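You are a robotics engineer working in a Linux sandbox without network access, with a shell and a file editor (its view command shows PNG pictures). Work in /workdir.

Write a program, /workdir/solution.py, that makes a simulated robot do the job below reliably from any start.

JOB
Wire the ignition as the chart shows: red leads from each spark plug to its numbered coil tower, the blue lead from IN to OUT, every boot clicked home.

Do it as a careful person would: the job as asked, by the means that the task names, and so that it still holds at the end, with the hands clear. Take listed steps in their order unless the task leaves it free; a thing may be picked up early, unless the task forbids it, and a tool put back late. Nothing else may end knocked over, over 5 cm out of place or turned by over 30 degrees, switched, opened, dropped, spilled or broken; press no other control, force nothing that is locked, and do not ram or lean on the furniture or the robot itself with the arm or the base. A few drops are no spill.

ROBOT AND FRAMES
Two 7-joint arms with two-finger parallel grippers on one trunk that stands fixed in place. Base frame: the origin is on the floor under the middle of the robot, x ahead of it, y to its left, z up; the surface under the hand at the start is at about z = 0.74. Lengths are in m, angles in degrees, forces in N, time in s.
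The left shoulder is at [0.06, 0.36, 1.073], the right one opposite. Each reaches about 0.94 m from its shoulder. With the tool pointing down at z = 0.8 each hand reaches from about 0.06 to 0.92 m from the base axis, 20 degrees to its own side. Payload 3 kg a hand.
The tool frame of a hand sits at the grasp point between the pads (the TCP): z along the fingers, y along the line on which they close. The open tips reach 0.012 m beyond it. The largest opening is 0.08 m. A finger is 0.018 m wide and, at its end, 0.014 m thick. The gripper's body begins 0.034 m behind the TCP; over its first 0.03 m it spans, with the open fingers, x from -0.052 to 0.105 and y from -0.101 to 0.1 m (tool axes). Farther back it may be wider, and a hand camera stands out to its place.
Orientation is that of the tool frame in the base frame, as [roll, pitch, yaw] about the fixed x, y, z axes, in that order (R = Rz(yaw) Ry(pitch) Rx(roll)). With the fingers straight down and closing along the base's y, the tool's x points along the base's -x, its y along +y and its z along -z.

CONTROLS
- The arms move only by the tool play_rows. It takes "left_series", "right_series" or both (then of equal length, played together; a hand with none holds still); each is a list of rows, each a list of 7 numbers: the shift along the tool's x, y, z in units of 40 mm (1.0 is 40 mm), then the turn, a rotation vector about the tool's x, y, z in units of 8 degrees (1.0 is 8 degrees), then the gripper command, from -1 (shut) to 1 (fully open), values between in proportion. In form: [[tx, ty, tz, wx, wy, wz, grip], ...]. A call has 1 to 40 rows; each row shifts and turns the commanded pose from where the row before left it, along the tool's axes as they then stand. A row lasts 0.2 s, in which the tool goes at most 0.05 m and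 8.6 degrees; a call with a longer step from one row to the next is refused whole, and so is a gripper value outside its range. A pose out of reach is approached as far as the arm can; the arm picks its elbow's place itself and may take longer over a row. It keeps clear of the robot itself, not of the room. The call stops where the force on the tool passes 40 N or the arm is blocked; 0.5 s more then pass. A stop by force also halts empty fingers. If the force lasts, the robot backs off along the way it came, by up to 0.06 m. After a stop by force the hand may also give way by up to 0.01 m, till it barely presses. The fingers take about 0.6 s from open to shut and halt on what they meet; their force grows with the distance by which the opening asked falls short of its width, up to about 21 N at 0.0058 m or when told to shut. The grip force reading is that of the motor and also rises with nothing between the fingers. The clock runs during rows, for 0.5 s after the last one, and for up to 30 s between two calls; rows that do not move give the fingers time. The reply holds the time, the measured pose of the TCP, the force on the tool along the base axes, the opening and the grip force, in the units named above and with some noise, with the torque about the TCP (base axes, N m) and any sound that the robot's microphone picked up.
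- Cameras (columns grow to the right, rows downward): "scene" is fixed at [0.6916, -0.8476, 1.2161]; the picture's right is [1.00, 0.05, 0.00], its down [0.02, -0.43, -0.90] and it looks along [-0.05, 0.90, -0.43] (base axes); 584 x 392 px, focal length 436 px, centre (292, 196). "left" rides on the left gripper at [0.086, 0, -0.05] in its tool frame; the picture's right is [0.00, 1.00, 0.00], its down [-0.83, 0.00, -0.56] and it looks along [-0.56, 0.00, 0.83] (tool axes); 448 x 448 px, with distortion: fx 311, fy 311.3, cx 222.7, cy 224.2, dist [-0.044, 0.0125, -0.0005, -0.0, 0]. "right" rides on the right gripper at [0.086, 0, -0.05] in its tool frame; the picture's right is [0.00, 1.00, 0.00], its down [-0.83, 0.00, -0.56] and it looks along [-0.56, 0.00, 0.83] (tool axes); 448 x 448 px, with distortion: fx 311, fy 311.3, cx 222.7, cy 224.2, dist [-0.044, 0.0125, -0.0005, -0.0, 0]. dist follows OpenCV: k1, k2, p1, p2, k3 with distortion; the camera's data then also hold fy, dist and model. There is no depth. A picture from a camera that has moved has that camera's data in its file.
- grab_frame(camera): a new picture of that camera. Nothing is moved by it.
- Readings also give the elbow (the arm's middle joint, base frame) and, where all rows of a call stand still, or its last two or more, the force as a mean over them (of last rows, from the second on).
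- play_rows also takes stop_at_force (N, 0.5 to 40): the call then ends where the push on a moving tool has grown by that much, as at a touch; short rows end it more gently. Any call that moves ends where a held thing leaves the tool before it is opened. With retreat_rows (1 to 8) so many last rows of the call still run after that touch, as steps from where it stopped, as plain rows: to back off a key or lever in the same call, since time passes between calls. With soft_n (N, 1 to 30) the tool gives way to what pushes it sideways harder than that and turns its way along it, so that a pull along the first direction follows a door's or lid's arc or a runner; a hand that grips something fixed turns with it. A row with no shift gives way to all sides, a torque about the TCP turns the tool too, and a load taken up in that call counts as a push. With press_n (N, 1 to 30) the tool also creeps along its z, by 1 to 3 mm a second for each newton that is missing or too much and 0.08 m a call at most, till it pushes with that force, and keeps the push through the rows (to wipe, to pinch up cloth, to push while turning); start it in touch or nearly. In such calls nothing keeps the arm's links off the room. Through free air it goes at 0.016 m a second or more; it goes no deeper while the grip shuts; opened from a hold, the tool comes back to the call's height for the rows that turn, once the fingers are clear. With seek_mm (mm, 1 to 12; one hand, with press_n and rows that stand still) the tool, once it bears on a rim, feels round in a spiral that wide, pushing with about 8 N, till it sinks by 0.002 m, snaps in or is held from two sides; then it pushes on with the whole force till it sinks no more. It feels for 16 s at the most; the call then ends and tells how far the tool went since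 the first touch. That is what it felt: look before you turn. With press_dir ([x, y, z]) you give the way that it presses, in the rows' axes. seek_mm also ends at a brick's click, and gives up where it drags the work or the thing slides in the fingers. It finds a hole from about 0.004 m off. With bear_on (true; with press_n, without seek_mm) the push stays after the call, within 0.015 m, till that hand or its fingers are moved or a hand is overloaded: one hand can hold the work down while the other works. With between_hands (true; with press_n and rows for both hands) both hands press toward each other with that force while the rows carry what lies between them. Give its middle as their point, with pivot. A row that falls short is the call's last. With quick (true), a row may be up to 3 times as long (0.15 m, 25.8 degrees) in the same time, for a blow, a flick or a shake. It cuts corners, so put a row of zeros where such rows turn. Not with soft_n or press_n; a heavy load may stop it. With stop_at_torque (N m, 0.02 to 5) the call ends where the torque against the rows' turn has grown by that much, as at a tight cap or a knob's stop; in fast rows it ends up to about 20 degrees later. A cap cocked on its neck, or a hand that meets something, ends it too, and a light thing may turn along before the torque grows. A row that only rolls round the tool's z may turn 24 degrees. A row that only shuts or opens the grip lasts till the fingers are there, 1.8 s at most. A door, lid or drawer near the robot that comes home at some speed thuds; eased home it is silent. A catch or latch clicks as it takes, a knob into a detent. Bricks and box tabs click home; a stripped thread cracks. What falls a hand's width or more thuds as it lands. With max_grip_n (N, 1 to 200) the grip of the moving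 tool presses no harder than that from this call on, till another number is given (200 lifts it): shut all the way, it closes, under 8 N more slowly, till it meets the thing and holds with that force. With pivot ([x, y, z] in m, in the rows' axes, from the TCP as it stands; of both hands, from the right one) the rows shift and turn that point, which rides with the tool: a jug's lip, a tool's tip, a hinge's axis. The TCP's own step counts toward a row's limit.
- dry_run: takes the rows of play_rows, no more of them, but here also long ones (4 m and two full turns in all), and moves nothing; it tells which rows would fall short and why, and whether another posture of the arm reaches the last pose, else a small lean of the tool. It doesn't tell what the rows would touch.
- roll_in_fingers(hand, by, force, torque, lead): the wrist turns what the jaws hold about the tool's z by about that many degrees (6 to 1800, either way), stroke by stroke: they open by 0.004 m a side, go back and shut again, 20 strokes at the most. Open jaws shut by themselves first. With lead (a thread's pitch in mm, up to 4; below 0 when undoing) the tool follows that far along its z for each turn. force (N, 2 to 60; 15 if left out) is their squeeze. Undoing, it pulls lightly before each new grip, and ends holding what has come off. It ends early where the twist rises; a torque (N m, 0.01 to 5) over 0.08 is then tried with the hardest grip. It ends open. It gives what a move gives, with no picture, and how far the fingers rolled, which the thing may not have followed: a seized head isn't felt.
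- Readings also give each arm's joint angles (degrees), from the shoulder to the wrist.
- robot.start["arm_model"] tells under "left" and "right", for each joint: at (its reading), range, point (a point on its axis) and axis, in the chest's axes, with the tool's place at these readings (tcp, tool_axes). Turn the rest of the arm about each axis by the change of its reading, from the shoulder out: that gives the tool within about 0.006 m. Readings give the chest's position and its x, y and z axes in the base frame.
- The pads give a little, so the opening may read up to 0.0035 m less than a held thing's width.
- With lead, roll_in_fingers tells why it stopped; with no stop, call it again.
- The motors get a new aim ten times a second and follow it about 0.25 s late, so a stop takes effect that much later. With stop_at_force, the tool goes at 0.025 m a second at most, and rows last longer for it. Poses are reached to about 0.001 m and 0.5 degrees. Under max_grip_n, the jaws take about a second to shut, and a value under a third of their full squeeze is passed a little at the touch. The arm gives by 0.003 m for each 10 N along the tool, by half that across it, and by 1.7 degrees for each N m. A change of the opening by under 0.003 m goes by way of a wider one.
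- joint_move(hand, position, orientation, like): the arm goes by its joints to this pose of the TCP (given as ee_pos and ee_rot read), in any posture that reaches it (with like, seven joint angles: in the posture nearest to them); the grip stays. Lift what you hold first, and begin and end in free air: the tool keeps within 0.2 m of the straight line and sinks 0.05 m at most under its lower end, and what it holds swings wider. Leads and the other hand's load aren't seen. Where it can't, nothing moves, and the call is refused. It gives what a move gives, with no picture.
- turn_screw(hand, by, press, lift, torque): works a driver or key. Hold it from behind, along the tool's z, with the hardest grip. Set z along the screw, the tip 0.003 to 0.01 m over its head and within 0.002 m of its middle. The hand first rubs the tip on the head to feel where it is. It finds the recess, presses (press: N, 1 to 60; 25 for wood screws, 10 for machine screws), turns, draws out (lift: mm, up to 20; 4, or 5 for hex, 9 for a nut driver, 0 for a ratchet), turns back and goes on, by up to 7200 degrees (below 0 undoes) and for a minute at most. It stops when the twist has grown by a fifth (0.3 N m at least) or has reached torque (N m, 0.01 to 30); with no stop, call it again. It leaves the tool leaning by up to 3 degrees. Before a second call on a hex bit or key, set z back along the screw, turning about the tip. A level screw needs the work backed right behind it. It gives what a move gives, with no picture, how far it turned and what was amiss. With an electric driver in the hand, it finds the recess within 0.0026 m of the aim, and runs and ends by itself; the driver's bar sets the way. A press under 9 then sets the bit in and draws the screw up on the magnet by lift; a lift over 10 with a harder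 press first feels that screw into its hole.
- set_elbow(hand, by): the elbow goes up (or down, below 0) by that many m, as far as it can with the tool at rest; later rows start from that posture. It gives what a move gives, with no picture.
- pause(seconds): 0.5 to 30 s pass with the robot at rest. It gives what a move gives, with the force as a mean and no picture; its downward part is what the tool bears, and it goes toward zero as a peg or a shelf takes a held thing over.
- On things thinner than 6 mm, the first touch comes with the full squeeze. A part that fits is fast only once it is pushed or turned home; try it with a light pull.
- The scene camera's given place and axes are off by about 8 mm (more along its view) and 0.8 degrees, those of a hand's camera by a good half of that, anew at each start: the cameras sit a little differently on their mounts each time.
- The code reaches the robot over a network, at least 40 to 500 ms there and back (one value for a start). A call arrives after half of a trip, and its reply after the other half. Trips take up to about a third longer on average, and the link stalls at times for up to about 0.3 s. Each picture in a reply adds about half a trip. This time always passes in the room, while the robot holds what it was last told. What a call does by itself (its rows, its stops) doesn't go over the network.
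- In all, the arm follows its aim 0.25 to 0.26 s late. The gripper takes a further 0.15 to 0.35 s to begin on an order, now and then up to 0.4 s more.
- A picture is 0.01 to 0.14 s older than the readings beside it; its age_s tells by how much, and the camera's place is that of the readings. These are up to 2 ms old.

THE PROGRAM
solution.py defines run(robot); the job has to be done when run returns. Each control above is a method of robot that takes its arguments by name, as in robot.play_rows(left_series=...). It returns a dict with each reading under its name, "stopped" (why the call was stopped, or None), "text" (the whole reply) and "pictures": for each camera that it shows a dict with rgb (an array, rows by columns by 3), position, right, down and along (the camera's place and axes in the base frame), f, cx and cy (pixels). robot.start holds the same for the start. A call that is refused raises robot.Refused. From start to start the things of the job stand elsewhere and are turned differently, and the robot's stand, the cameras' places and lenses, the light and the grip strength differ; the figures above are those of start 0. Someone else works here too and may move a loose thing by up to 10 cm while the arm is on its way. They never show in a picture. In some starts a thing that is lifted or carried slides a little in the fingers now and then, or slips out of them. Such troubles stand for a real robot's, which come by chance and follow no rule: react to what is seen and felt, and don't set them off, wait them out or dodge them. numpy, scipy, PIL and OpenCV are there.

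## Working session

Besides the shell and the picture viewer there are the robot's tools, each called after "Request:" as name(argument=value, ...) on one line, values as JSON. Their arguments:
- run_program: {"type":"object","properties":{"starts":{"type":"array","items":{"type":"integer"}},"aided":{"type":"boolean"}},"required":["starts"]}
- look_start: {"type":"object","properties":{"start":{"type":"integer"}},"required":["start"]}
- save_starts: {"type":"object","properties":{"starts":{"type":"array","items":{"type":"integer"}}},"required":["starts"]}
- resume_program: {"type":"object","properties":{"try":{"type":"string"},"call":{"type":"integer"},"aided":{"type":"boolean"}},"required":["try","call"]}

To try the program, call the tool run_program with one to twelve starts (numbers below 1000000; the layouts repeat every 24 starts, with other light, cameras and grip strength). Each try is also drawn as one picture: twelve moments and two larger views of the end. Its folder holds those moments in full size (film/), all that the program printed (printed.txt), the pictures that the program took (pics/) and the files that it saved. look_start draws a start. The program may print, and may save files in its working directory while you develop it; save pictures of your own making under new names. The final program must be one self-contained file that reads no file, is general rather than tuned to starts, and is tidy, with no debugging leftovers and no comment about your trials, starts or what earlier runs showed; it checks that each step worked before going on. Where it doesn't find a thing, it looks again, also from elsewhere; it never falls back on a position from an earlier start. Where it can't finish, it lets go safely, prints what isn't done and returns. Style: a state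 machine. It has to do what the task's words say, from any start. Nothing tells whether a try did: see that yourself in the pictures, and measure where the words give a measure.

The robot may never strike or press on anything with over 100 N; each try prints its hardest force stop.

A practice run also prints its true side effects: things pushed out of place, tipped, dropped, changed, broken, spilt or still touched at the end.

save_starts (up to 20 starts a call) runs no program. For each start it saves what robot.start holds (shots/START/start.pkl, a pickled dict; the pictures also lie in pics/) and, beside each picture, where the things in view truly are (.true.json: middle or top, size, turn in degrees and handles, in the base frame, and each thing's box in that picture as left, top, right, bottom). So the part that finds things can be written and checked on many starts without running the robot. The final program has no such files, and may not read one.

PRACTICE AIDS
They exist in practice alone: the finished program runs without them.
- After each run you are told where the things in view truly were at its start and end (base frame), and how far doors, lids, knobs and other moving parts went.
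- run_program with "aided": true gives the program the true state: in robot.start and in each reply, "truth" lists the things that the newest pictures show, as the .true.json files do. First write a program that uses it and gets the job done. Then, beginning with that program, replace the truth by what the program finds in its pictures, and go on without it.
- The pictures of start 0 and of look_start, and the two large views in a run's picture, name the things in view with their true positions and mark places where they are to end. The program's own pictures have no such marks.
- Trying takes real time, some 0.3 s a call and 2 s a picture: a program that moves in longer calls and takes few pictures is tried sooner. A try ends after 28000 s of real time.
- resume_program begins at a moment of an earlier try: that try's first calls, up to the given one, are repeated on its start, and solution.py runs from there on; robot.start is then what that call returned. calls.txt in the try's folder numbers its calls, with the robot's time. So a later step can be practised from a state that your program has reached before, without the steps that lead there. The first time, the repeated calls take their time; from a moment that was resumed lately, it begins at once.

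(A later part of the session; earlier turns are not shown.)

```bash
cd /workdir && cat src/g_job.py
```

```text
# ----------------------------------------------------------------------------- the job

CLEAR_Z = TABLE_Z + 0.17
HOVER = 0.06
STAND_OFF = HOME + 0.028  # the mouth is then clear of the post's tip
MOST_MOVES = 70


class State(Enum):
    FIND_BOARD = auto()
    SURVEY = auto()
    PLAN = auto()
    APPROACH = auto()
    GRASP = auto()
    PULL_OFF = auto()
    LAY_DOWN = auto()
    INSPECT = auto()
    INSERT = auto()
    PUSH = auto()
    TUG = auto()
    PUSH_FROM_BEHIND = auto()
    LET_GO = auto()
    FINISH = auto()
    DONE = auto()


class Job:
    """One method for each state; each returns the next state."""

    def __init__(self, robot):
        self.rig = Rig(robot)
        self.board = None
        self.leads = []
        self.filled, self.clicked = set(), set()
        self.tried = []  # where the fingers have been since the last click
        self.vain_looks = 0
        self.unplugged = []  # posts from which a boot had to come off again
        self.moves_made = 0
        self.move = None
        self.held = None  # the boot between the fingers, in the tool's frame
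        self.misses = 0

    def park(self, hand):
        pose = pose_at([0.47, 0.46 * SIDE[hand], 1.02])
        if self.rig.miss(hand, pose) > 0.01:
            self.rig.swing(hand, pose)

    def look_at(self, hand, target, distance, yaw, tilt):
        self.rig.move(hand, pose_looking_at(target, distance, yaw * SIDE[hand], tilt), rest=2)
        return self.rig.look(hand)

    def look_again(self, state):
        self.vain_looks += 1
        return state if self.vain_looks < 5 else State.FINISH

    def find_board(self):
        """Read the numerals on both blocks, and fit the board and the cameras' mounts to them."""
        MARK('board')
        views, rows, farther = [], {}, 0.015 * self.vain_looks
        for hand, posts in (("right", TOWERS), ("left", PLUGS)):
            self.park(OTHER[hand])
            for x, y in product((0.83, 0.73), (0.12, 0.22, 0.0)):
                views.append(self.look_at(hand, np.array([x, y * SIDE[hand], BLOCK_TOP_Z]), 0.26 + farther, 0, 0))
                rows[hand] = find_row(views[-1], posts)
                if rows[hand]:
                    break
            else:
                return self.look_again(State.FIND_BOARD)
            middle = np.mean([numeral.point for numeral in rows[hand]], axis=0) - [0.012, 0, 0]
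            views += [self.look_at(hand, middle, distance + farther, yaw, tilt)
                      for distance, yaw, tilt in ((0.23, -40, 12), (0.21, 0, 30), (0.23, 35, 14))]
        self.board = board_from_rows(rows["left"], rows["right"])
        if not (self.board and calibrate(self.board, list(self.rig.cameras.values()), views)):
            for camera in self.rig.cameras.values():
                camera.correct(np.zeros(6))
            return self.look_again(State.FIND_BOARD)
        self.vain_looks = 0
        MARK('calibrated', CALIBRATED(self))
        return State.SURVEY

    def survey(self):
        """Look over the table with both hands' cameras: which posts are filled, and how do the leads lie?"""
        MARK('survey')
        rig, board = self.rig, self.board
        aside = 0.03 * (-1) ** self.vain_looks * min(self.vain_looks, 2)
        stations = [{hand: pose_looking_at(board.to_base([-0.155, y + aside - 0.48 * (hand == "right"), TABLE_Z]),
                                           0.38, board.yaw, tilt + 3 * self.vain_looks) for hand in HANDS}
                    for y, tilt in ((0.17, -22), (0.05, 4), (-0.07, -22), (-0.19, 4))]
        if rig.tcp("left")[1] + rig.tcp("right")[1] < 0:
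            stations.reverse()
        if self.move:
            rig.swing(self.move.hand, stations[0][self.move.hand])
        shots = []
        for station in stations:
            rig.opening = dict.fromkeys(HANDS, 0.08)
            rig.move_both({hand: [pose] for hand, pose in station.items()}, rest=2)
            shots += [Colours(rig.look(hand), board) for hand in HANDS]
        self.filled = {post for post in range(len(POST_Y)) if is_filled(board, shots, post)}
        if rig.sounds.count("pop") > len(self.clicked - self.filled):
            self.clicked.clear()  # some boot came loose but still sits on its post
        self.clicked &= self.filled
        SAY('  heard', rig.sounds)
        rig.sounds.clear()
        self.leads = [lead for colour in LEAD_COUNT for lead in find_leads(board, shots, colour, self.filled)]
        MARK('leads', LEADS(self.leads))
        return State.PLAN

    def choose_move(self):
        planner = Planner(self.board, self.leads, self.tried, self.unplugged)
        for lead in self.leads:
            for end in lead.ends:
                if end.post in self.filled - self.clicked:
                    grasp = planner.seated_grasp(lead, end)
                    return replace(grasp, post=end.post, goal=grasp.pose)
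        return planner.next_move(sure=self.vain_looks > 0)

    def plan(self):
        if len(self.clicked) == len(POST_Y) or self.moves_made >= MOST_MOVES:
            return State.FINISH
        self.move = self.choose_move()
        MARK('move', MOVE(self.move))
        if not self.move:
            self.tried.clear()
            return self.look_again(State.SURVEY)
        self.moves_made += 1
        self.vain_looks = self.misses = 0
        self.tried.append(self.move.pose[:3])
        return State.APPROACH

    def approach(self):
        """Hover over the grasp and see that the thing is still there."""
        rig, move = self.rig, self.move
        self.park(OTHER[move.hand])
        rig.opening[move.hand] = move.opening
        hover = shifted(move.pose, HOVER * UP)
        if not (rig.swing(move.hand, lifted(hover, CLEAR_Z)) and rig.move(move.hand, hover, step=0.03, rest=2)):
            return self.setback("no way there")
        if move.boot and move.boot.post is not None:
            return State.GRASP
        MARK('hover')
        shot = Colours(rig.look(move.hand), self.board)
        if move.boot:
            boot = search_boot([shot], move.boot, [0.002, 0.002, 0.0, 5.0, 0.0], 6)
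            shift, turn, seen = boot.middle - move.boot.middle, wrap(boot.yaw - move.boot.yaw), boot.score > 0.45
        else:
            (shift, seen), turn = cable_shift(shot, move.lead, move.pose), 0.0
        SAY('  hover', np.round(shift * 1e3, 1), round(turn), seen, move.boot and round(boot.score, 2))
        if not seen or np.linalg.norm(shift) > 0.009 or abs(turn) > 15:
            return self.setback("not where it was")
        across = heading(move.pose[3] + 90)
        move.pose = move.pose + pose_at(across * (shift @ across), turn)
        return State.GRASP

    def setback(self, reason):
        print(f"{self.move.hand} hand, {self.move.lead.colour} lead: {reason}; looking again")
        return State.LET_GO

    def holding(self):
        gap = self.rig.gap(self.move.hand)
        return 0.0145 < gap < 0.02 if self.move.boot else 0.0015 < gap < 0.01

    def grasp(self):
        rig, move = self.rig, self.move
        rig.move(move.hand, move.pose, step=0.005, rest=1, stop_at_force=6)
        SAY('  down', np.round((rig.pose(move.hand) - move.pose) * [1e3, 1e3, 1e3, 1, 1, 1], 1), rig.force(move.hand))
        if rig.tcp(move.hand)[2] > move.pose[2] + 0.0035:
            return self.setback("something is in the fingers' way")
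        rig.set_opening(move.hand, 0.015 if move.boot else 0.004, 0.0)
        SAY('  gap', rig.gap(move.hand), rig.reading[move.hand + '_grasp_force'], rig.force(move.hand))
        if not self.holding():
            return self.setback("missed")
        seated = move.boot and move.boot.post is not None
        if move.post is None:
            return State.PULL_OFF if seated else State.LAY_DOWN
        axes = rig.tool_axes(move.hand)
        self.held = Boot(move.boot.colour, (move.boot.middle - rig.tcp(move.hand)) @ axes * [1, 0, 1],
                         unit(move.boot.axis @ axes * [1, 0, 1]))
        return State.PUSH if seated else State.INSPECT

    def pull_off(self):
        """Take a boot off its post again."""
        move = self.move
        self.unplugged.append(move.boot.post)
        pulled = self.rig.move(move.hand, shifted(move.pose, -0.04 * heading(self.board.yaw)), step=0.003,
                               stop_at_force=25)
        return State.LAY_DOWN if pulled and self.holding() else self.setback("it didn't come off")

    def lay_down(self):
        rig, move = self.rig, self.move
        over, *down = move.route
        carried = (rig.move(move.hand, lifted(rig.aim[move.hand], over[2]), over, step=0.025, rest=4 * bool(down))
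                   and self.holding() and rig.move(move.hand, *down, shifted(move.goal, 0.025 * UP), step=0.022))
        if not self.holding():
            return self.setback("it slipped out")
        here = rig.aim[move.hand]
        rig.move(move.hand, pose_at([*here[:2], move.goal[2]], *here[3:]), step=0.005, stop_at_force=4)
        SAY('  laid', carried, np.round((rig.tcp(move.hand) - move.goal[:3]) * 1e3), rig.gap(move.hand))
        return State.LET_GO if carried else self.setback("it caught on something")

    def put_back(self, reason):
        move = self.move
        print(f"{move.hand} hand, {move.lead.colour} lead: {reason}; putting it back")
        move.goal, move.route = shifted(move.pose, 0.002 * UP), [lifted(move.pose, CARRY_Z)]
        return State.LAY_DOWN

    def facing_post(self, distance, tilt=None):
        """The pose that holds the boot's mouth in line with its post, its middle so far from the board."""
        pose = pose_at(np.zeros(3), self.move.goal[3], self.move.goal[4] if tilt is None else tilt)
        socket = self.held.middle + 0.018 * self.held.axis
        return shifted(pose, self.board.before_post(self.move.post, distance - 0.018) - axes_of(pose) @ socket)

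    def distance_left(self):
        """How far the held boot is from home."""
        return (self.facing_post(HOME)[:3] - self.rig.tcp(self.move.hand)) @ heading(self.board.yaw)

    def inspect(self):
        """Hold the boot up before its post, where the other hand's camera sees how it sits in the fingers."""
        rig, move, board = self.rig, self.move, self.board
        hand, facing = move.hand, -np.sign(self.held.axis[0])
        place = board.to_base([-0.135, np.clip(POST_Y[move.post], -0.47, -0.02), CARRY_Z + 0.01])
        upright = pose_at(place, *move.goal[3:5])
        rig.move(hand, lifted(rig.aim[hand], CARRY_Z), upright, step=0.025)
        if not self.holding():
            return self.setback("it slipped out")
        watch = pose_looking_at(place, 0.29, board.yaw + 90 * SIDE[hand], 20)
        aside = shifted(watch, [-0.08, -0.2 * SIDE[hand], 0.0])
        rig.move_both({hand: [pose_at(place, *move.goal[3:5], -28 * SIDE[hand] * facing)],
                       OTHER[hand]: [aside, watch]}, rest=2)
        MARK('inspect', (hand, BOOT(self.held), rig.tcp(hand), rig.tool_axes(hand)))
        seen = boot_in_fingers(Colours(rig.look(OTHER[hand]), board), rig.tcp(hand), rig.tool_axes(hand), self.held)
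        HELD(self, seen)
        rig.move_both({hand: [upright], OTHER[hand]: [aside]})
        if not self.holding():
            return self.setback("it slipped out")
        if seen.score > 0.5:
            self.held = seen
        leans = [lean for lean in range(5, 28)
                 if reach_cost(hand, self.facing_post(HOME - 0.005, facing * lean)) < np.inf]
        lean = min(leans, key=lambda value: abs(value - self.held.pitch), default=np.inf)
        if abs(lean - self.held.pitch) > 10 or self.held.middle @ self.held.axis < -0.009:
            return self.put_back("it sits askew in the fingers")
        move.goal[4] = facing * lean
        return State.INSERT

    def insert(self):
        rig, hand = self.rig, self.move.hand
        before = self.facing_post(STAND_OFF)
        rig.move(hand, lifted(self.facing_post(STAND_OFF + 0.01), CARRY_Z - 0.015), before, step=0.02, rest=2)
        SAY('  pre', np.round((rig.pose(hand) - before) * [1e3, 1e3, 1e3, 1, 1, 1], 1))
        rig.settle_at(hand, before)
        SAY('  pre', np.round((rig.pose(hand) - before) * [1e3, 1e3, 1e3, 1, 1, 1], 1))
        if not self.holding():
            return self.setback("it slipped out")
        rig.move(hand, self.facing_post(HOME), step=0.002, stop_at_force=6)
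        SAY('  in', round(self.distance_left() * 1e3, 1), rig.force(hand), rig.sounds)
        if self.distance_left() < 0.009 or "snap" in rig.sounds:
            return State.PUSH
        rig.move(hand, self.facing_post(STAND_OFF + 0.01), step=0.008)
        self.misses += 1
        return State.INSPECT if self.misses < 3 else self.put_back("it doesn't find the post")

    def push(self):
        rig, hand = self.rig, self.move.hand
        if "snap" not in rig.sounds:
            rig.move(hand, self.facing_post(HOME - 0.010), step=0.001, stop_at_force=24)
            SAY('  push', round(self.distance_left() * 1e3, 1), rig.force(hand), rig.sounds)
            rig.move(hand, rig.pose(hand), step=0.004)
        return self.home() if "snap" in rig.sounds else State.TUG

    def home(self):
        self.clicked.add(self.move.post)
        self.tried.clear()
        return State.LET_GO

    def tug(self):
        """No click was heard: a light pull tells whether the boot is fast."""
        rig, hand = self.rig, self.move.hand
        start = rig.aim[hand]
        gave = rig.move(hand, shifted(start, -0.007 * heading(self.board.yaw)), step=0.0004, stop_at_force=4.5)
        SAY('  tug', gave, np.round((rig.tcp(hand) - start[:3]) * 1e3, 1), rig.force(hand), rig.sounds)
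        if not gave and "pop" not in rig.sounds and self.holding():
            return self.home()
        rig.move(hand, start, step=0.002, stop_at_force=10)
        return State.PUSH_FROM_BEHIND

    def push_from_behind(self):
        """With the fingers shut round the cable, push on the boot's end."""
        rig, move = self.rig, self.move
        rig.set_opening(move.hand, 0.026)
        behind = pose_at(self.board.before_post(move.post, HOME + 0.038), *rig.aim[move.hand][3:5])
        rig.move(move.hand, behind, step=0.01)
        rig.set_opening(move.hand, 0.0)
        SAY('  behind', rig.gap(move.hand), rig.force(move.hand))
        rig.move(move.hand, shifted(behind, 0.02 * heading(self.board.yaw)), step=0.001, stop_at_force=28)
        SAY('  push2', np.round((rig.tcp(move.hand) - behind[:3]) * 1e3, 1), rig.gap(move.hand), rig.force(move.hand), rig.sounds)
        rig.move(move.hand, rig.pose(move.hand), step=0.004)
        return self.home() if "snap" in rig.sounds else self.setback("no click")

    def let_go(self):
        rig, hand = self.rig, self.move.hand
        here = rig.aim[hand]
        if rig.opening[hand] == 0.0:
            between_posts = self.board.to_local(here[:3])[0] > -0.08
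            rig.set_opening(hand, min(rig.gap(hand) + 0.004, 0.028), 0.032 if between_posts else 0.048)
        rig.move(hand, shifted(here, 0.03 * UP), step=0.012)
        rig.move(hand, lifted(here, CLEAR_Z))
        return State.SURVEY

    def finish(self):
        for hand in sorted(HANDS, key=lambda name: -SIDE[name] * self.rig.tcp(name)[1]):
            self.park(hand)
        names = [f"spark plug {number} to tower {number}" for number in range(1, 5)] + ["IN to OUT"]
        pairs = self.board.pairs() if self.board else [(None,)] * len(names)
        open_jobs = [name for name, pair in zip(names, pairs) if not self.clicked.issuperset(pair)]
        print("Not done: " + ", ".join(open_jobs) if open_jobs else "All five leads are wired and clicked home.")
        SAY('END filled', sorted(self.filled), 'clicked', sorted(self.clicked), 'moves', self.moves_made)
        return State.DONE


def run(robot):
    job, state = Job(robot), State.FIND_BOARD
    while state is not State.DONE:
        state = getattr(job, state.name.lower())()
```

```bash
cd /workdir && cat src/e_plan.py
```

```text
# ----------------------------------------------------------------------------- choosing the next move
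# Things are modelled as rows of balls: [x, y, z, radius].

BEND_RADIUS = 0.036  # left to itself, a lead lies like a hairpin
RUN_IN = 0.07  # how far its boots trail on the table when it is laid down
CARRY_Z, DRAG_Z = TABLE_Z + 0.11, TABLE_Z + 0.045
HAND_BOXES = np.array([[[-0.020, -0.101, -0.050], [0.020, 0.101, -0.034]],
                       [[-0.030, -0.103, -0.100], [0.030, 0.103, -0.050]],
                       [[-0.054, -0.018, -0.087], [-0.030, 0.018, -0.049]],
                       [[0.072, -0.020, -0.085], [0.104, 0.020, -0.047]],
                       [[-0.085, -0.085, -0.250], [0.085, 0.085, -0.125]]])


def hand_for(post):
    return "left" if post in PLUGS else "right"


def reach_cost(hand, poses):
    """0 for poses well within the arm's reach, infinite beyond it or beyond the wrist's turn."""
    down = axes_of(poses)[..., 2]
    outward = poses[..., :3] - 0.207 * down - SHOULDER * [1, SIDE[hand], 1]
    radial = unit(outward - down * (outward * down).sum(-1, keepdims=True))
    stretch = np.linalg.norm(outward - 0.088 * radial, axis=-1)
    twist = SIDE[hand] * (poses[..., 3] - yaw_of(outward))
    within = (stretch < 0.703) & (twist > -198) & (twist < 110)
    return np.where(within, ramp(stretch, 0.675, 0.703) + 0.5 * ramp(twist, 95, 110), np.inf)


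def balls(points, radii):
    return np.column_stack([points, np.broadcast_to(radii, len(points))])


def boot_balls(boot):
    stations = np.linspace(-0.021, 0.018, 8)
    return balls(boot.middle + np.outer(stations, boot.axis), np.interp(stations, *BOOT_PROFILE))


def board_balls(board):
    section = [(0.0, z) for z in np.linspace(TABLE_Z, BLOCK_TOP_Z, 11)] + [(x, BLOCK_TOP_Z) for x in (0.02, 0.04, 0.06)]
    walls = [(x, y, z) for x, z in section for y in np.linspace(*PLATE_Y, 66)]
    posts = [(-x, y, POST_Z) for y in POST_Y for x in (0.003, 0.012, 0.020, 0.028)]
    return np.vstack([balls(board.to_base(walls), 0.0),
                      balls(board.to_base(posts), np.tile([0.011, 0.007, 0.006, 0.004], len(POST_Y)))])


def clearances(poses, opening, things):
    """For each pose, the least distance to the things from the jaws and from the rest of the hand."""
    half = opening / 2
    fingers = [[[-0.0095, -half - 0.014, -0.008], [0.0095, half + 0.014, 0.012]],
               [[-0.011, -half - 0.026, -0.034], [0.011, half + 0.026, -0.012]]]
    low, high = np.moveaxis(np.concatenate([fingers, HAND_BOXES]), 1, 0)
    things = things[cKDTree(poses[:, :2]).query(things[:, :2])[0] < 0.15]
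    local = (things[:, :3] - poses[:, None, :3]) @ axes_of(poses)
    outside = np.abs(local[:, :, None] - (low + high) / 2) - (high - low) / 2
    distance = np.linalg.norm(np.maximum(outside, 0), axis=-1) + np.minimum(outside.max(axis=-1), 0)
    least = (distance - things[:, 3:]).min(axis=1, initial=1.0)
    return least[:, 0], least[:, 1:].min(axis=1)


def lowest_tcp(tilt):
    """The height of the TCP when the fingertips touch the table."""
    return TABLE_Z + 0.012 * np.cos(np.radians(tilt)) + 0.0095 * abs(np.sin(np.radians(tilt)))


def grid(*values):
    return [column.ravel() for column in np.meshgrid(*values)]


def gaps(points, things):
    """Distances as seen from above."""
    return cKDTree(things[:, :2]).query(points[..., :2])[0]


def lead_balls(leads, but=None):
    return np.vstack([np.zeros((1, 4))] + [balls(lead.path, CABLE_RADIUS[lead.colour]) for lead in leads]
                     + [boot_balls(end) for lead in leads for end in lead.loose if end is not but])


def leg_length(colour):
    return CABLE_LENGTH[colour] / 2 + 2 * BOOT_HALF - (np.pi / 2 - 1) * BEND_RADIUS


def hairpins(colour, places, longer=0.0):
    """Points from boot to boot of relaxed leads; a place is the pose of the bend, heading for the boots."""
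    along = np.linspace(-1, 1, 41) * (CABLE_LENGTH[colour] / 2 + BOOT_HALF + longer)
    arc = np.clip(along / BEND_RADIUS, -np.pi / 2, np.pi / 2)
    ahead, aside = np.abs(along) + BEND_RADIUS * (1 - np.cos(arc) - np.abs(arc)), BEND_RADIUS * np.sin(arc)
    yaws = places[..., None, 3]
    return places[..., None, :3] + ahead[:, None] * heading(yaws) + aside[:, None] * heading(yaws + 90)


def trailing_route(goal, yaw, leg):
    """The way down for a lead that hangs by its bend: flat at first, then an arc, so that its legs don't buckle."""
    arc = np.radians([14, 28, 44, 60, 76])
    stations = [(leg + RUN_IN, leg + 0.045), (leg + RUN_IN - 0.01, leg + 0.006),
                *zip(leg * (1 - np.sin(arc)), (leg - 0.018) * np.cos(arc))]
    lean = 20 * np.sign(wrap(yaw - goal[..., 3]))
    return [goal + pose_at(back * heading(yaw) + height * UP, roll=lean * min(back / leg, 1.0))
            for back, height in stations]


@dataclass
class Move:
    """Take hold of a boot or a cable, then plug it onto a post or bring it to a goal on the table."""
    hand: str
    pose: np.ndarray
    opening: float
    cost: float
    lead: Lead
    boot: Boot = None
    post: int = None
    goal: np.ndarray = None
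    route: list = None  # the poses on the way, after a lift to the height of the first


def cheapest(moves):
    return min((move for move in moves if move and np.isfinite(move.cost)), key=lambda move: move.cost, default=None)


class Planner:
    """Picks the next move from one survey of the table.

    Each lead is first laid along the table's front, its bend before one of its posts. The boot nearer to the
    board goes onto that post; the other then still lies in the open, clear of the leads that are wired already.
    """

    def __init__(self, board, leads, tried, unplugged):
        self.board, self.leads, self.tried, self.unplugged = board, leads, tried, unplugged
        self.spare = [lead for lead in leads if len(lead.loose) == 2]
        self.wiring = lead_balls([lead for lead in leads if not lead.loose])
        seated = [boot_balls(end) for lead in leads for end in lead.ends if end.post is not None]
        self.solid = np.vstack([board_balls(board), *seated])

    def others(self, lead):
        return lead_balls([other for other in self.leads if other is not lead])

    def places(self, depths, sides, yaws):
        """Poses on the table, for all of these distances from its front edge, positions along it and headings."""
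        depths, sides, yaws = grid(depths, sides, yaws)
        points = np.column_stack([TABLE_FRONT + depths, sides, np.full(len(yaws), TABLE_Z)])
        return pose_at(self.board.to_base(points), yaws + self.board.yaw)

    def margins(self, points):
        """Distances to the table's edge."""
        x, y, _ = np.moveaxis(self.board.to_local(points), -1, 0)
        return np.min([x - TABLE_FRONT, y - TABLE_Y[0], TABLE_Y[1] - y], axis=0)

    def grasp_cost(self, hand, pose, opening, clutter):
        cost = reach_cost(hand, pose)
        if np.isinf(cost):
            return np.inf
        descent = shifted(pose, np.outer([0.0, 0.02, 0.045], UP))
        solid = np.min(clearances(descent, opening, self.solid))
        jaws, rest = np.min(clearances(descent, opening, clutter), axis=1)
        if solid < 0.004 or jaws < -0.001 or rest < -0.014:
            return np.inf
        repeats = sum(np.linalg.norm(pose[:3] - point) < 0.012 for point in self.tried)
        return float(cost + 0.7 * ramp(solid, 0.012, 0.004) + 2 * ramp(jaws, 0.005, -0.001)
                     + 1.5 * ramp(rest, 0.004, -0.014) + (np.inf if repeats > 2 else repeats))

    def boot_grasps(self, lead, boot, hands):
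        """The ways to take a boot from above, with the camera over its cable or over its mouth."""
        if boot.score < 0.55 or abs(boot.pitch) > 25:
            return []
        clutter = lead_balls(self.leads, but=boot)
        own = cKDTree(lead.path_from(boot)[:4]).query(clutter[:, :3])[0] < 1e-6
        moves = []
        for hand, turn, lean in product(hands, (-360, -180, 0, 180, 360), (-12, 0, 8, 13, 18, 23)):
            tilt = -lean if turn % 360 else lean
            options = []
            for along, opening in product((-0.002, -0.007, 0.001), (0.036, 0.028, 0.023)):
                point = boot.middle + along * boot.axis
                pose = pose_at([*point[:2], max(point[2] + 0.006, lowest_tcp(tilt) + 0.001)], boot.yaw + turn, tilt)
                cost = 80 * abs(along + 0.002) + 40 * (0.036 - opening) + 0.02 * abs(lean - 12)
                options.append(Move(hand, pose, opening, cost + self.grasp_cost(hand, pose, opening, clutter[~own]),
                                    lead, boot))
            moves.append(cheapest(options))
        return [move for move in moves if move]

    def cable_grasps(self, lead, index):
        near = lead.path[max(index - 5, 0):index + 6]
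        point, way = lead.path[index], unit(lead.path[index + 1] - lead.path[index - 1])
        if abs(way[2]) > 0.45 or self.margins(point) < -0.03 or point[2] < TABLE_Z:
            return []
        clutter = lead_balls(self.leads)
        clutter = clutter[cKDTree(near).query(clutter[:, :3])[0] > 1e-6]
        moves = []
        for hand, turn in product(HANDS, (-360, -180, 0, 180, 360)):
            options = []
            for tilt in (0, -14, 14):
                pose = pose_at([*point[:2], max(point[2] + 0.002, lowest_tcp(tilt))], yaw_of(way) + turn, tilt)
                cost = 0.04 * abs(tilt) + 0.002 * abs(pose[3]) + self.grasp_cost(hand, pose, 0.02, clutter)
                options.append(Move(hand, pose, 0.02, cost, lead))
            moves.append(cheapest(options))
        return [move for move in moves if move]

    def seated_grasp(self, lead, boot):
        pose = pose_at(boot.middle - 0.002 * boot.axis + 0.005 * UP, boot.yaw, 14.0)
        return Move(hand_for(boot.post), pose, 0.03, 0.0, lead, boot)

    def plug_move(self, lead, boot, post):
        moves = []
        for grasp in self.boot_grasps(lead, boot, [hand_for(post)]):
            facing = np.cos(np.radians(grasp.pose[3] - boot.yaw))
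            yaw = self.board.yaw - (facing < 0) * 180 * SIDE[grasp.hand]
            lean = facing * grasp.pose[4] - boot.pitch
            if 6 < lean < 27:
                goal = pose_at(self.board.before_post(post, HOME - 0.008), yaw, facing * lean)
                looped = abs(yaw - grasp.pose[3]) > 180
                cost = grasp.cost + 2 * reach_cost(grasp.hand, goal) + 4 * looped + 0.6 * (facing < 0)
                moves.append(replace(grasp, post=post, goal=goal, cost=cost))
        return cheapest(moves)

    def route_cost(self, move):
        corners = [lifted(move.pose, move.route[0][2]), *move.route, move.goal]
        poses = np.vstack([np.linspace(*corners[:2], 10), corners[2:]])
        solid, wiring, others = (np.min(clearances(poses, 0.02, things))
                                 for things in (self.solid, self.wiring, self.others(move.lead)))
        if solid < 0.004 or wiring < -0.008:
            return np.inf
        return 2 * ramp(others, 0.002, -0.012) + 0.5 * reach_cost(move.hand, poses).max()

    def best_route(self, moves):
        moves = sorted((move for move in moves if np.isfinite(move.cost)), key=lambda move: move.cost)[:60]
        return cheapest(replace(move, cost=move.cost + self.route_cost(move)) for move in moves)

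    def crowding(self, points, things):
        """How hard it would be to take hold at these points."""
        margins = self.margins(points)
        return (3 * ramp(gaps(points, things), 0.05, 0.015) + 3 * ramp(gaps(points, self.solid), 0.11, 0.04)
                + ramp(margins, 0.06, 0.035) + 20 * ramp(margins, 0.04, 0.0))

    def lying_cost(self, points, things):
        """How badly leads along these points would lie among these things, the board and the table's edges."""
        margins = self.margins(points).min(axis=-1)
        return (self.crowding(points[:, [0, -1]], things).max(axis=-1)
                + 2 * ramp(gaps(points, things).min(axis=-1), 0.02, 0.0)
                + 20 * ramp(gaps(points, self.solid).min(axis=-1), 0.04, 0.0)
                + 20 * ramp(self.board.to_local(points)[..., 0].max(axis=-1), -0.05, -0.02)
                + 0.5 * ramp(margins, 0.03, 0.0) + 10 * ramp(margins, 0.005, -0.05))

    def carry_move(self, lead, places, costs):
        """Lift a lead by its bend till it hangs, and trail it onto the table at the best of these places."""
        touchdowns = hairpins(lead.colour, places, RUN_IN)[:, [0, -1]]
        costs = costs + 10 * ramp(np.minimum(self.margins(touchdowns), gaps(touchdowns, self.solid)), 0.04, 0).sum(1)
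        for point in (lead.bend, *self.tried):
            costs = costs + ramp(np.linalg.norm(places[:, :2] - point[:2], axis=1), 0.025, 0.0)
        best = np.argsort(costs)[:400]
        places, costs = places[best], costs[best]
        moves = []
        for offset in range(-4, 5):
            leg = leg_length(lead.colour) + 0.7 * TRACE_STEP * abs(offset)
            for grasp, loop in product(self.cable_grasps(lead, len(lead.path) // 2 + offset), (-360, 0, 360)):
                across = wrap(grasp.pose[3] - lead.yaw)
                across = np.sign(across) * np.clip(abs(across), 55, 125)
                goals = places + pose_at(UP * (lowest_tcp(grasp.pose[4]) + 0.002 - TABLE_Z), across + loop, grasp.pose[4])
                routes = np.array(trailing_route(goals, places[:, 3], leg))
                totals = (costs + grasp.cost + 0.1 * offset ** 2 + np.abs(goals[:, 3] - grasp.pose[3]) / 500
                          + np.maximum(reach_cost(grasp.hand, goals), reach_cost(grasp.hand, routes[0])))
                moves += [replace(grasp, goal=goals[k], route=list(routes[:, k]), cost=totals[k])
                          for k in np.argsort(totals)[:3]]
        return self.best_route(moves)

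    def drag_move(self, lead):
        """Slide a lead whose bend can't be taken, so that the bend comes into the open."""
        middle, grasps = len(lead.path) // 2, []
        for index in sorted(range(3, len(lead.path) - 3, 2), key=lambda k: abs(k - middle)):
            if len(grasps) < 16:
                grasps += [replace(grasp, cost=grasp.cost + 0.1 * abs(index - middle))
                           for grasp in self.cable_grasps(lead, index)]
        lengths, yaws = grid([0.06, 0.09, 0.12, 0.16], np.arange(0, 360, 15))
        shifts = lengths[:, None] * heading(yaws)
        costs = (3 * lengths + self.crowding(lead.bend + shifts, self.others(lead))
                 + 0.5 * self.lying_cost(lead.points + shifts[:, None], self.wiring))
        moves = []
        for grasp, k in product(grasps, np.argsort(costs)[:20]):
            goal = shifted(grasp.pose, shifts[k] + UP * (lowest_tcp(grasp.pose[4]) + 0.002 - grasp.pose[2]))
            if self.margins(goal[:3]) > 0.03 and reach_cost(grasp.hand, goal) < np.inf:
                moves += [replace(grasp, goal=goal, route=[lifted(goal, height)],
                                  cost=grasp.cost + costs[k] + 10 * (height - DRAG_Z)) for height in (DRAG_Z, CARRY_Z)]
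        return self.best_route(moves)

    def lay_move(self, grasps, post):
        """Lay a boot in the open, where it can wait with the lead's bend before this post."""
        moves = []
        for grasp in grasps:
            lead, boot, side = grasp.lead, grasp.boot, self.side_of_mate(post)
            spans = np.array([0.45, 0.4, 0.35, 0.3, 0.25]) * CABLE_LENGTH[lead.colour]
            places = self.places([0.055, 0.07, 0.09, 0.11, 0.125], POST_Y[post] + side * spans, [65 * side])
            things = np.vstack([self.others(lead), boot_balls(lead.partner(boot))])
            tilt = np.clip(grasp.pose[4] - np.cos(np.radians(grasp.pose[3] - boot.yaw)) * boot.pitch, -25, 23)
            goals = places + pose_at(UP * (lowest_tcp(tilt) + 0.002 - TABLE_Z), grasp.pose[3] - boot.yaw, tilt)
            costs = (grasp.cost + self.crowding(places[:, :3], things) + reach_cost(grasp.hand, goals)
                     - 3 * side * self.board.to_local(places[:, :3])[:, 1])
            moves += [replace(grasp, goal=goal, route=[lifted(goal, CARRY_Z)], cost=cost)
                      for goal, cost in zip(goals, costs)]
        return self.best_route(moves)

    def side_of_mate(self, post):
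        return np.sign(POST_Y[self.board.mate(post)] - POST_Y[post])

    def covering(self, lead):
        """The spare leads that lie across this one."""
        above = []
        for other in self.spare:
            distance, nearest = cKDTree(other.path[:, :2]).query(lead.path[:, :2])
            if (other.path[nearest, 2] - lead.path[:, 2])[distance < 0.006].sum() > 0.002:
                above.append(other)
        return above

    def intrusion(self, points, pair):
        """How far these points reach into the stretch of table before a pair of posts."""
        x, y, _ = np.moveaxis(self.board.to_local(points), -1, 0)
        return np.minimum(POST_Y[pair[0]] - y, y - POST_Y[pair[1]]) - 0.025 * ramp(x, -0.12, -0.18)

    def in_the_way(self, lead, pair, room):
        """The other spare leads that lie in the room this one needs, would be buried by it, or may slide off."""
        return [other for other in self.spare if other is not lead
                and (gaps(other.points, room).min() < 0.025 or self.intrusion(other.bend, pair) > -0.03
                     or self.intrusion(other.points, pair).max() > 0.05
                     or self.margins(other.points[[0, -1]]).min() < 0.0)]

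    def parking_move(self, lead, pair, room):
        """Put a spare lead aside."""
        places = self.places(np.arange(0.04, 0.25, 0.02), np.arange(TABLE_Y[0] + 0.04, TABLE_Y[1] - 0.03, 0.02),
                             np.arange(-120, 121, 15))
        points, others = hairpins(lead.colour, places), self.others(lead)
        costs = (self.lying_cost(points, others) + self.crowding(places[:, :3], others)
                 + ramp(gaps(hairpins(lead.colour, places, RUN_IN)[:, [0, -1]], others), 0.04, 0.0).sum(axis=1)
                 + 20 * ramp(gaps(points, room).min(axis=1), 0.06, 0.02)
                 + 20 * ramp(self.intrusion(points, pair).max(axis=1), -0.07, -0.02)
                 + 3 * ramp(self.intrusion(points, (PLUGS[0], TOWERS[-1])).max(axis=1), -0.12, 0.05))
        return self.carry_move(lead, places, np.where(costs < 15, costs, np.inf))

    def first_plug(self, lead, post):
        """The move that puts a spare lead onto this post, if its other boot lies where it can wait."""
        waiting, boot = sorted(lead.ends, key=lambda end: self.board.to_local(end.middle)[0])
        side = self.side_of_mate(post)
        span = side * (self.board.to_local(waiting.middle)[1] - POST_Y[post]) / CABLE_LENGTH[lead.colour]
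        laid_out = (0.35 < span < 0.66 and 55 < side * wrap(lead.yaw - self.board.yaw) < 110
                    and all(35 < side * wrap(end.yaw - self.board.yaw) < 125 for end in lead.ends)
                    and 0.015 < self.margins(waiting.middle) < 0.13 and gaps(waiting.middle, self.wiring) > 0.03)
        return self.plug_move(lead, boot, post) if laid_out and waiting.score and not self.covering(lead) else None

    def laying_out(self, colour, post):
        """The places for a lead that goes onto this post first, and how bad each is."""
        side = self.side_of_mate(post)
        depths, slides, yaws = np.arange(0.03, 0.085, 0.01), np.arange(-0.04, 0.045, 0.02), np.array([75, 80, 85])
        places = self.places(depths, POST_Y[post] + side * slides, side * yaws)
        points = hairpins(colour, places)
        _, slides, yaws = grid(depths, slides, yaws)
        return places, (self.lying_cost(points, self.wiring) + 10 * np.abs(slides) + np.abs(yaws - 80) / 40
                        + 2 * ramp(self.margins(points[:, [0, -1]]).max(axis=1), 0.13, 0.16))

    def starting_move(self, pair):
        """The next step toward getting a lead onto one of these posts."""
        colour = seated_boot(self.board, pair[0]).colour
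        options = []
        for lead, post in product([lead for lead in self.spare if lead.colour == colour], pair):
            places, costs = self.laying_out(colour, post)
            move, room, cost = self.first_plug(lead, post), lead.points, 0.0
            if not move:
                move, room = self.carry_move(lead, places, costs), hairpins(colour, places[np.argmin(costs)], 0.05)
                cost = 3.0 + 1.5 * len(self.covering(lead))
            blocking = self.in_the_way(lead, pair, room)
            cost += (move.cost if move else costs.min() + 6) + 2.5 * len(blocking) + 6 * self.unplugged.count(post)
            options.append((cost, lead, move, blocking, room))
        for _, lead, move, blocking, room in sorted(options, key=lambda option: option[0]):
            if blocking:
                parkings = [self.parking_move(other, pair, room) for other in blocking]
                move = cheapest(replace(m, cost=m.cost + 3 * len(self.covering(m.lead))) for m in parkings if m)
            move = move or cheapest(self.drag_move(other) for other in blocking or [lead])
            if move:
                return move
        return None

    def finishing_move(self, lead, sure):
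        """Plug in the second boot of a lead; if that can't be done, take the first one off to begin anew."""
        boot = lead.loose[0]
        seated = lead.partner(boot)
        post = self.board.mate(seated.post)
        rival = next((other for other in self.leads for end in other.ends if end.post == post), None)
        if rival:
            move, sure = None, min(rival.loose[0].score, boot.score) > 0.75
        else:
            move = self.plug_move(lead, boot, post)
            if not move and len(self.tried) < 3:
                move = self.lay_move(self.boot_grasps(lead, boot, HANDS), seated.post)
        return move or (self.lay_move([self.seated_grasp(lead, seated)], seated.post) if sure else None)

    def next_move(self, sure):
        """Red leads go on from right to left, but last the one whose posts are close: its loop takes most room."""
        begun = [lead for lead in self.leads if len(lead.loose) == 1]
        move = cheapest(self.finishing_move(lead, sure) for lead in begun)
        if move or (begun and not sure):
            return move
        taken = {end.post for lead in self.leads for end in lead.ends}
        *red, blue = self.board.pairs()
        red.sort(key=lambda pair: (np.ptp(POST_Y[list(pair)]) < 0.19, POST_Y[list(pair)].sum()))
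        for pairs in (red, [blue]):
            pair = next((pair for pair in pairs if not taken & set(pair)), None)
            move = pair and self.starting_move(pair)
            if move or (pair and not sure):
                return move
        return None
```

```bash
cd /workdir && cat src/c_board.py && cat src/dev.py
```

```text
# ----------------------------------------------------------------------------- the board
# Board frame: x into the blocks from their front face, y to the left from the first plug, z as the base's.

POST_Y = np.array([0.0, -0.060, -0.120, -0.180, -0.250, -0.295, -0.340, -0.385, -0.430, -0.515])
PLUGS, TOWERS, IN, OUT = (0, 1, 2, 3), (4, 5, 6, 7), 8, 9
POST_Z = TABLE_Z + 0.055
BLOCK_TOP_Z = TABLE_Z + 0.1004
PLATE_Y = (-0.587, 0.062)
TABLE_FRONT, TABLE_Y = -0.300, (-0.85, 0.35)
HOME = 0.0365  # from the front face to the middle of a seated boot
NUMERAL_PIXEL = 0.0005
NUMERAL_MIDDLE = {"front": (0.0, TABLE_Z + 0.0823), "top": (0.0179, BLOCK_TOP_Z)}
NUMERAL_INK = np.array([[0.5, -0.7], [0.4, 0.0], [-0.4, 0.5], [-0.5, 0.2]]) / 1000  # left and up, of 1 to 4


@dataclass
class Board:
    x: float
    y: float
    yaw: float
    tower_of: tuple = TOWERS

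    @property
    def axes(self):
        return np.array([heading(self.yaw), heading(self.yaw + 90), UP]).T

    def to_base(self, local):
        return np.asarray(local) @ self.axes.T + [self.x, self.y, 0.0]

    def to_local(self, points):
        return (points - np.array([self.x, self.y, 0.0])) @ self.axes

    def before_post(self, post, distance):
        return self.to_base([-distance, POST_Y[post], POST_Z])

    def pairs(self):
        return [*zip(PLUGS, self.tower_of), (IN, OUT)]

    def mate(self, post):
        return next(a + b - post for a, b in self.pairs() if post in (a, b))

    def numeral(self, post, face):
        """Where the middle of the ink of a post's numeral is."""
        left, up = NUMERAL_INK[post if post in PLUGS else self.tower_of.index(post)]
        x, z = NUMERAL_MIDDLE[face]
        return self.to_base([x + up * (face == "top"), POST_Y[post] + left, z + up * (face == "front")])


@dataclass
class Numeral:
    point: np.ndarray
    shape: np.ndarray


def find_numerals(view, middle, left, up, extent, light):
    """Numerals, light on dark or dark on light, on a piece of a plane."""
    size = tuple(int(e / NUMERAL_PIXEL) for e in extent)
    corner = middle + (left * extent[0] + up * extent[1]) / 2
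    grid = (corner, -left * NUMERAL_PIXEL, -up * NUMERAL_PIXEL, size)
    grey = cv2.GaussianBlur(view.on_plane(view.rgb.mean(axis=2), *grid), (0, 0), 1.0)
    clear = view.on_plane(view.camera.free_of_fingers(view.gap).astype(np.float32), *grid) > 0.99
    kernel = cv2.getStructuringElement(cv2.MORPH_RECT, (51, 1))
    ground = cv2.morphologyEx(grey, cv2.MORPH_OPEN if light else cv2.MORPH_CLOSE, kernel)
    ink = np.abs(grey - ground)
    peak = cv2.dilate(ink, np.ones((13, 21), np.uint8))
    inked = (ink > 0.5 * peak) & (ink > 0.2 * np.maximum(grey, ground) + 4)
    count, labels, boxes, _ = cv2.connectedComponentsWithStats(inked.astype(np.uint8))
    found = []
    for label in range(1, count):
        x, y, width, height, area = boxes[label]
        around = np.s_[max(y - 3, 0):y + height + 3, max(x - 3, 0):x + width + 3]
        inside = x > 0 and y > 0 and x + width < size[0] and y + height < size[1]
        if not (inside and 26 <= width <= 44 and 40 <= height <= 54 and area > 350 and clear[around].all()):
            continue
        near = cv2.dilate((labels == label).astype(np.uint8), np.ones((5, 5), np.uint8))
        weight = (np.clip(ink / (peak + 1e-3) * 2.5 - 0.75, 0, 1) * near).astype(np.float32)
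        row, column = ndimage.center_of_mass(weight)
        shape = cv2.getRectSubPix(cv2.GaussianBlur(weight, (0, 0), 1.5), (48, 60), (column, row)).ravel()
        found.append(Numeral(corner + grid[1] * column + grid[2] * row, unit(shape - shape.mean())))
    return found


def find_row(view, posts):
    """The four numerals on top of a block, from left to right, or None."""
    found = find_numerals(view, np.array([0.84, 0.0, BLOCK_TOP_Z]), heading(90), heading(0), (0.9, 0.24),
                          light=posts == TOWERS)
    found.sort(key=lambda numeral: -numeral.point[1])
    along = POST_Y[list(posts)] - POST_Y[list(posts)].mean()

    def misfit(row):
        points = np.array([numeral.point for numeral in row])
        stretch = along @ points / (along @ along)
        uneven = np.abs(points - points.mean(axis=0) - np.outer(along, stretch)).max()
        return uneven + 0.01 * abs(np.linalg.norm(stretch) - 1)

    best = min(combinations(found, 4), key=misfit, default=None)
    return best if best and misfit(best) < 0.002 else None


def board_from_rows(plugs, towers):
    """A first estimate of the board, with each plug matched to the tower that bears its numeral."""
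    points = np.array([numeral.point for numeral in (*plugs, *towers)])
    order = max(permutations(range(4)), key=lambda p: sum(plugs[i].shape @ towers[k].shape for i, k in enumerate(p)))
    board = Board(0.0, 0.0, yaw_of(points[0] - points[3] + points[4] - points[7]) - 90,
                  tuple(TOWERS[k] for k in order))
    offsets = points - [board.numeral(post, "top") for post in PLUGS + TOWERS]
    board.x, board.y = offsets.mean(axis=0)[:2]
    alike = min(plugs[i].shape @ towers[k].shape for i, k in enumerate(order))
    return board if np.abs(offsets - offsets.mean(axis=0)).max() < 0.025 and alike > 0.7 else None


def sight_numerals(board, views):
    """(view, post, face, pixel) for each numeral that the views show."""
    sightings = []
    ahead, left, _ = board.axes.T
    for view, post, face in product(views, PLUGS + TOWERS, NUMERAL_MIDDLE):
        expected = board.numeral(post, face)
        normal, up = (UP, ahead) if face == "top" else (-ahead, UP)
        if unit(view.eye - expected) @ normal < 0.35:
            continue
        found = find_numerals(view, expected, left, up, (0.06, 0.07), light=post in TOWERS)
        if found:
            nearest = min(found, key=lambda numeral: np.linalg.norm(numeral.point - expected))
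            sightings.append((view, post, face, view.pixels(nearest.point)))
    return sightings


def calibrate(board, cameras, views):
    """Fit the board's place and both cameras' mounts to the numerals; True if they agree."""
    def residuals(values):
        board.x, board.y, board.yaw = values[0], values[1], np.degrees(values[2])
        for camera, correction in zip(cameras, values[3:].reshape(-1, 6)):
            camera.correct(correction)
        misses = [view.pixels(board.numeral(post, face)) - pixel for view, post, face, pixel in sightings]
        return np.concatenate([*misses, 0.3 * values[3:] / np.tile([0.005] * 3 + [0.006] * 3, 2)])

    values = np.concatenate([[board.x, board.y, np.radians(board.yaw)], *[c.correction for c in cameras]])
    for scale in (3.0, 0.5):
        sightings = sight_numerals(board, views)
        values = least_squares(residuals, values, loss="soft_l1", f_scale=scale, x_scale=0.003).x
    good = np.linalg.norm(residuals(values)[:2 * len(sightings)].reshape(-1, 2), axis=1) < 1.2
    return all(sum(ok for ok, s in zip(good, sightings) if s[0].camera is camera) >= 20 for camera in cameras)


import pickle as _pk, time as _tm
class _Rec:
    def __init__(s, robot):
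        s._r = robot; s.start = robot.start; s.Refused = robot.Refused; s.log = []; s.truth = None
        s._add('start', {}, robot.start)
    def _add(s, name, k, rep):
        d = {a: b for a, b in rep.items() if a not in ('pictures', 'text')}
        d['pictures'] = {c: dict(p, rgb=cv2.imencode('.jpg', np.ascontiguousarray(p['rgb'][..., ::-1]), [cv2.IMWRITE_JPEG_QUALITY, 96, cv2.IMWRITE_JPEG_SAMPLING_FACTOR, cv2.IMWRITE_JPEG_SAMPLING_FACTOR_444])[1].tobytes()) for c, p in rep.get('pictures', {}).items()}
        d['extra'] = [l for l in rep.get('text', '').split('\n') if not l.startswith(('left_', 'right_', 'chest', 't:', 'left joints', 'right joints', 'taken'))]
        if rep.get('truth') is not None: s.truth = rep['truth']
        s.log.append((name, k, d))
    def mark(s, tag, data=None):
        s.log.append(('mark', tag, data))
    def __getattr__(s, name):
        f = getattr(s._r, name)
        def g(**k):
            rep = f(**k); s._add(name, k, rep); return rep
        return g
_run = run
import builtins as _bi, traceback as _tb
_lines = []
def print(*a):
    _lines.append(' '.join(map(str, a)))
def run(robot):
    global REC
    REC = r = _Rec(robot); t = _tm.time()
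    try: _run(r)
    except Exception:
        print(_tb.format_exc()); _bi.print(_tb.format_exc()[-600:])
    finally:
        _pk.dump(r.log, open('log.pkl', 'wb')); open('say.txt', 'w').write('\n'.join(_lines) + '\n')
        _bi.print(_lines[-1][-150:], 'real', round(_tm.time() - t), 'cpu', round(_tm.process_time()))
def MARK(tag, data=None):
    REC.mark(tag, data)
def SAY(*a): print(*a)
def BOOT(b): return (b.colour, b.middle, b.axis, b.score, b.post)
def CALIBRATED(job):
    b = job.board
    return dict(board=(b.x, b.y, b.yaw, b.tower_of), **{h: c.correction for h, c in job.rig.cameras.items()})
def LEADS(leads):
    print('S%d t=%.0f #%d ' % (sum(e[1] == 'survey' for e in REC.log if e[0] == 'mark') - 1, [e for e in REC.log if e[0] != 'mark' and 't' in e[2]][-1][2]['t'], sum(e[0] != 'mark' for e in REC.log) - 1) + ' '.join('%s[%s]c%.0f' % (l.colour[0], ','.join('P%d' % e.post if e.post is not None else '%.2f' % e.score for e in l.ends), l.cost) for l in leads))
    return [([BOOT(e) for e in l.ends], l.path, l.cost, 0) for l in leads]
def MOVE(m):
    if m is None: print('NO MOVE'); return None
    f = lambda p: '(%.3f %.3f %.3f y%.0f t%.0f)' % tuple(p[:5])
    kind = 'PLUG%d' % m.post if m.post is not None else 'lay' if m.boot else 'drag' if len(m.route) == 1 else 'carry%.0f' % yaw_of(m.route[0] - m.goal)
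    if m.boot and m.boot.post is not None: kind = 'RE' + kind
    print('> %s %s %s %s op%.0f c%.1f -> %s' % (m.hand, m.lead.colour, kind, f(m.pose), m.opening * 1e3, m.cost, f(m.goal)))
    return dict(hand=m.hand, pose=m.pose.copy(), goal=m.goal.copy(), kind=kind, pred=hairpins(m.lead.colour, pose_at(m.goal[:3], yaw_of(m.route[0] - m.goal))) @ [1, 1j, 0] if 'carry' in kind else None)
def HELD(job, seen):
    rig, hand = job.rig, job.move.hand
    R = rig.tool_axes(hand)
    s = '  inspect %.2f seen-held %s %.0f' % (seen.score, np.round((seen.middle - job.held.middle)[::2] * 1e3, 1), seen.pitch - job.held.pitch)
    T = [t for t in REC.truth or [] if 'boot' in t['name']]
    if T:
        t = min(T, key=lambda t: np.linalg.norm(rig.tcp(hand) - t['centre']))
        s += ' | true-seen %s %.0f' % (np.round(((t['centre'] - rig.tcp(hand)) @ R - seen.middle) * 1e3, 1), t['tilt'] - 90 - np.degrees(np.arcsin((R @ seen.axis)[2])))
    print(s)
MOST_MOVES = 26
```

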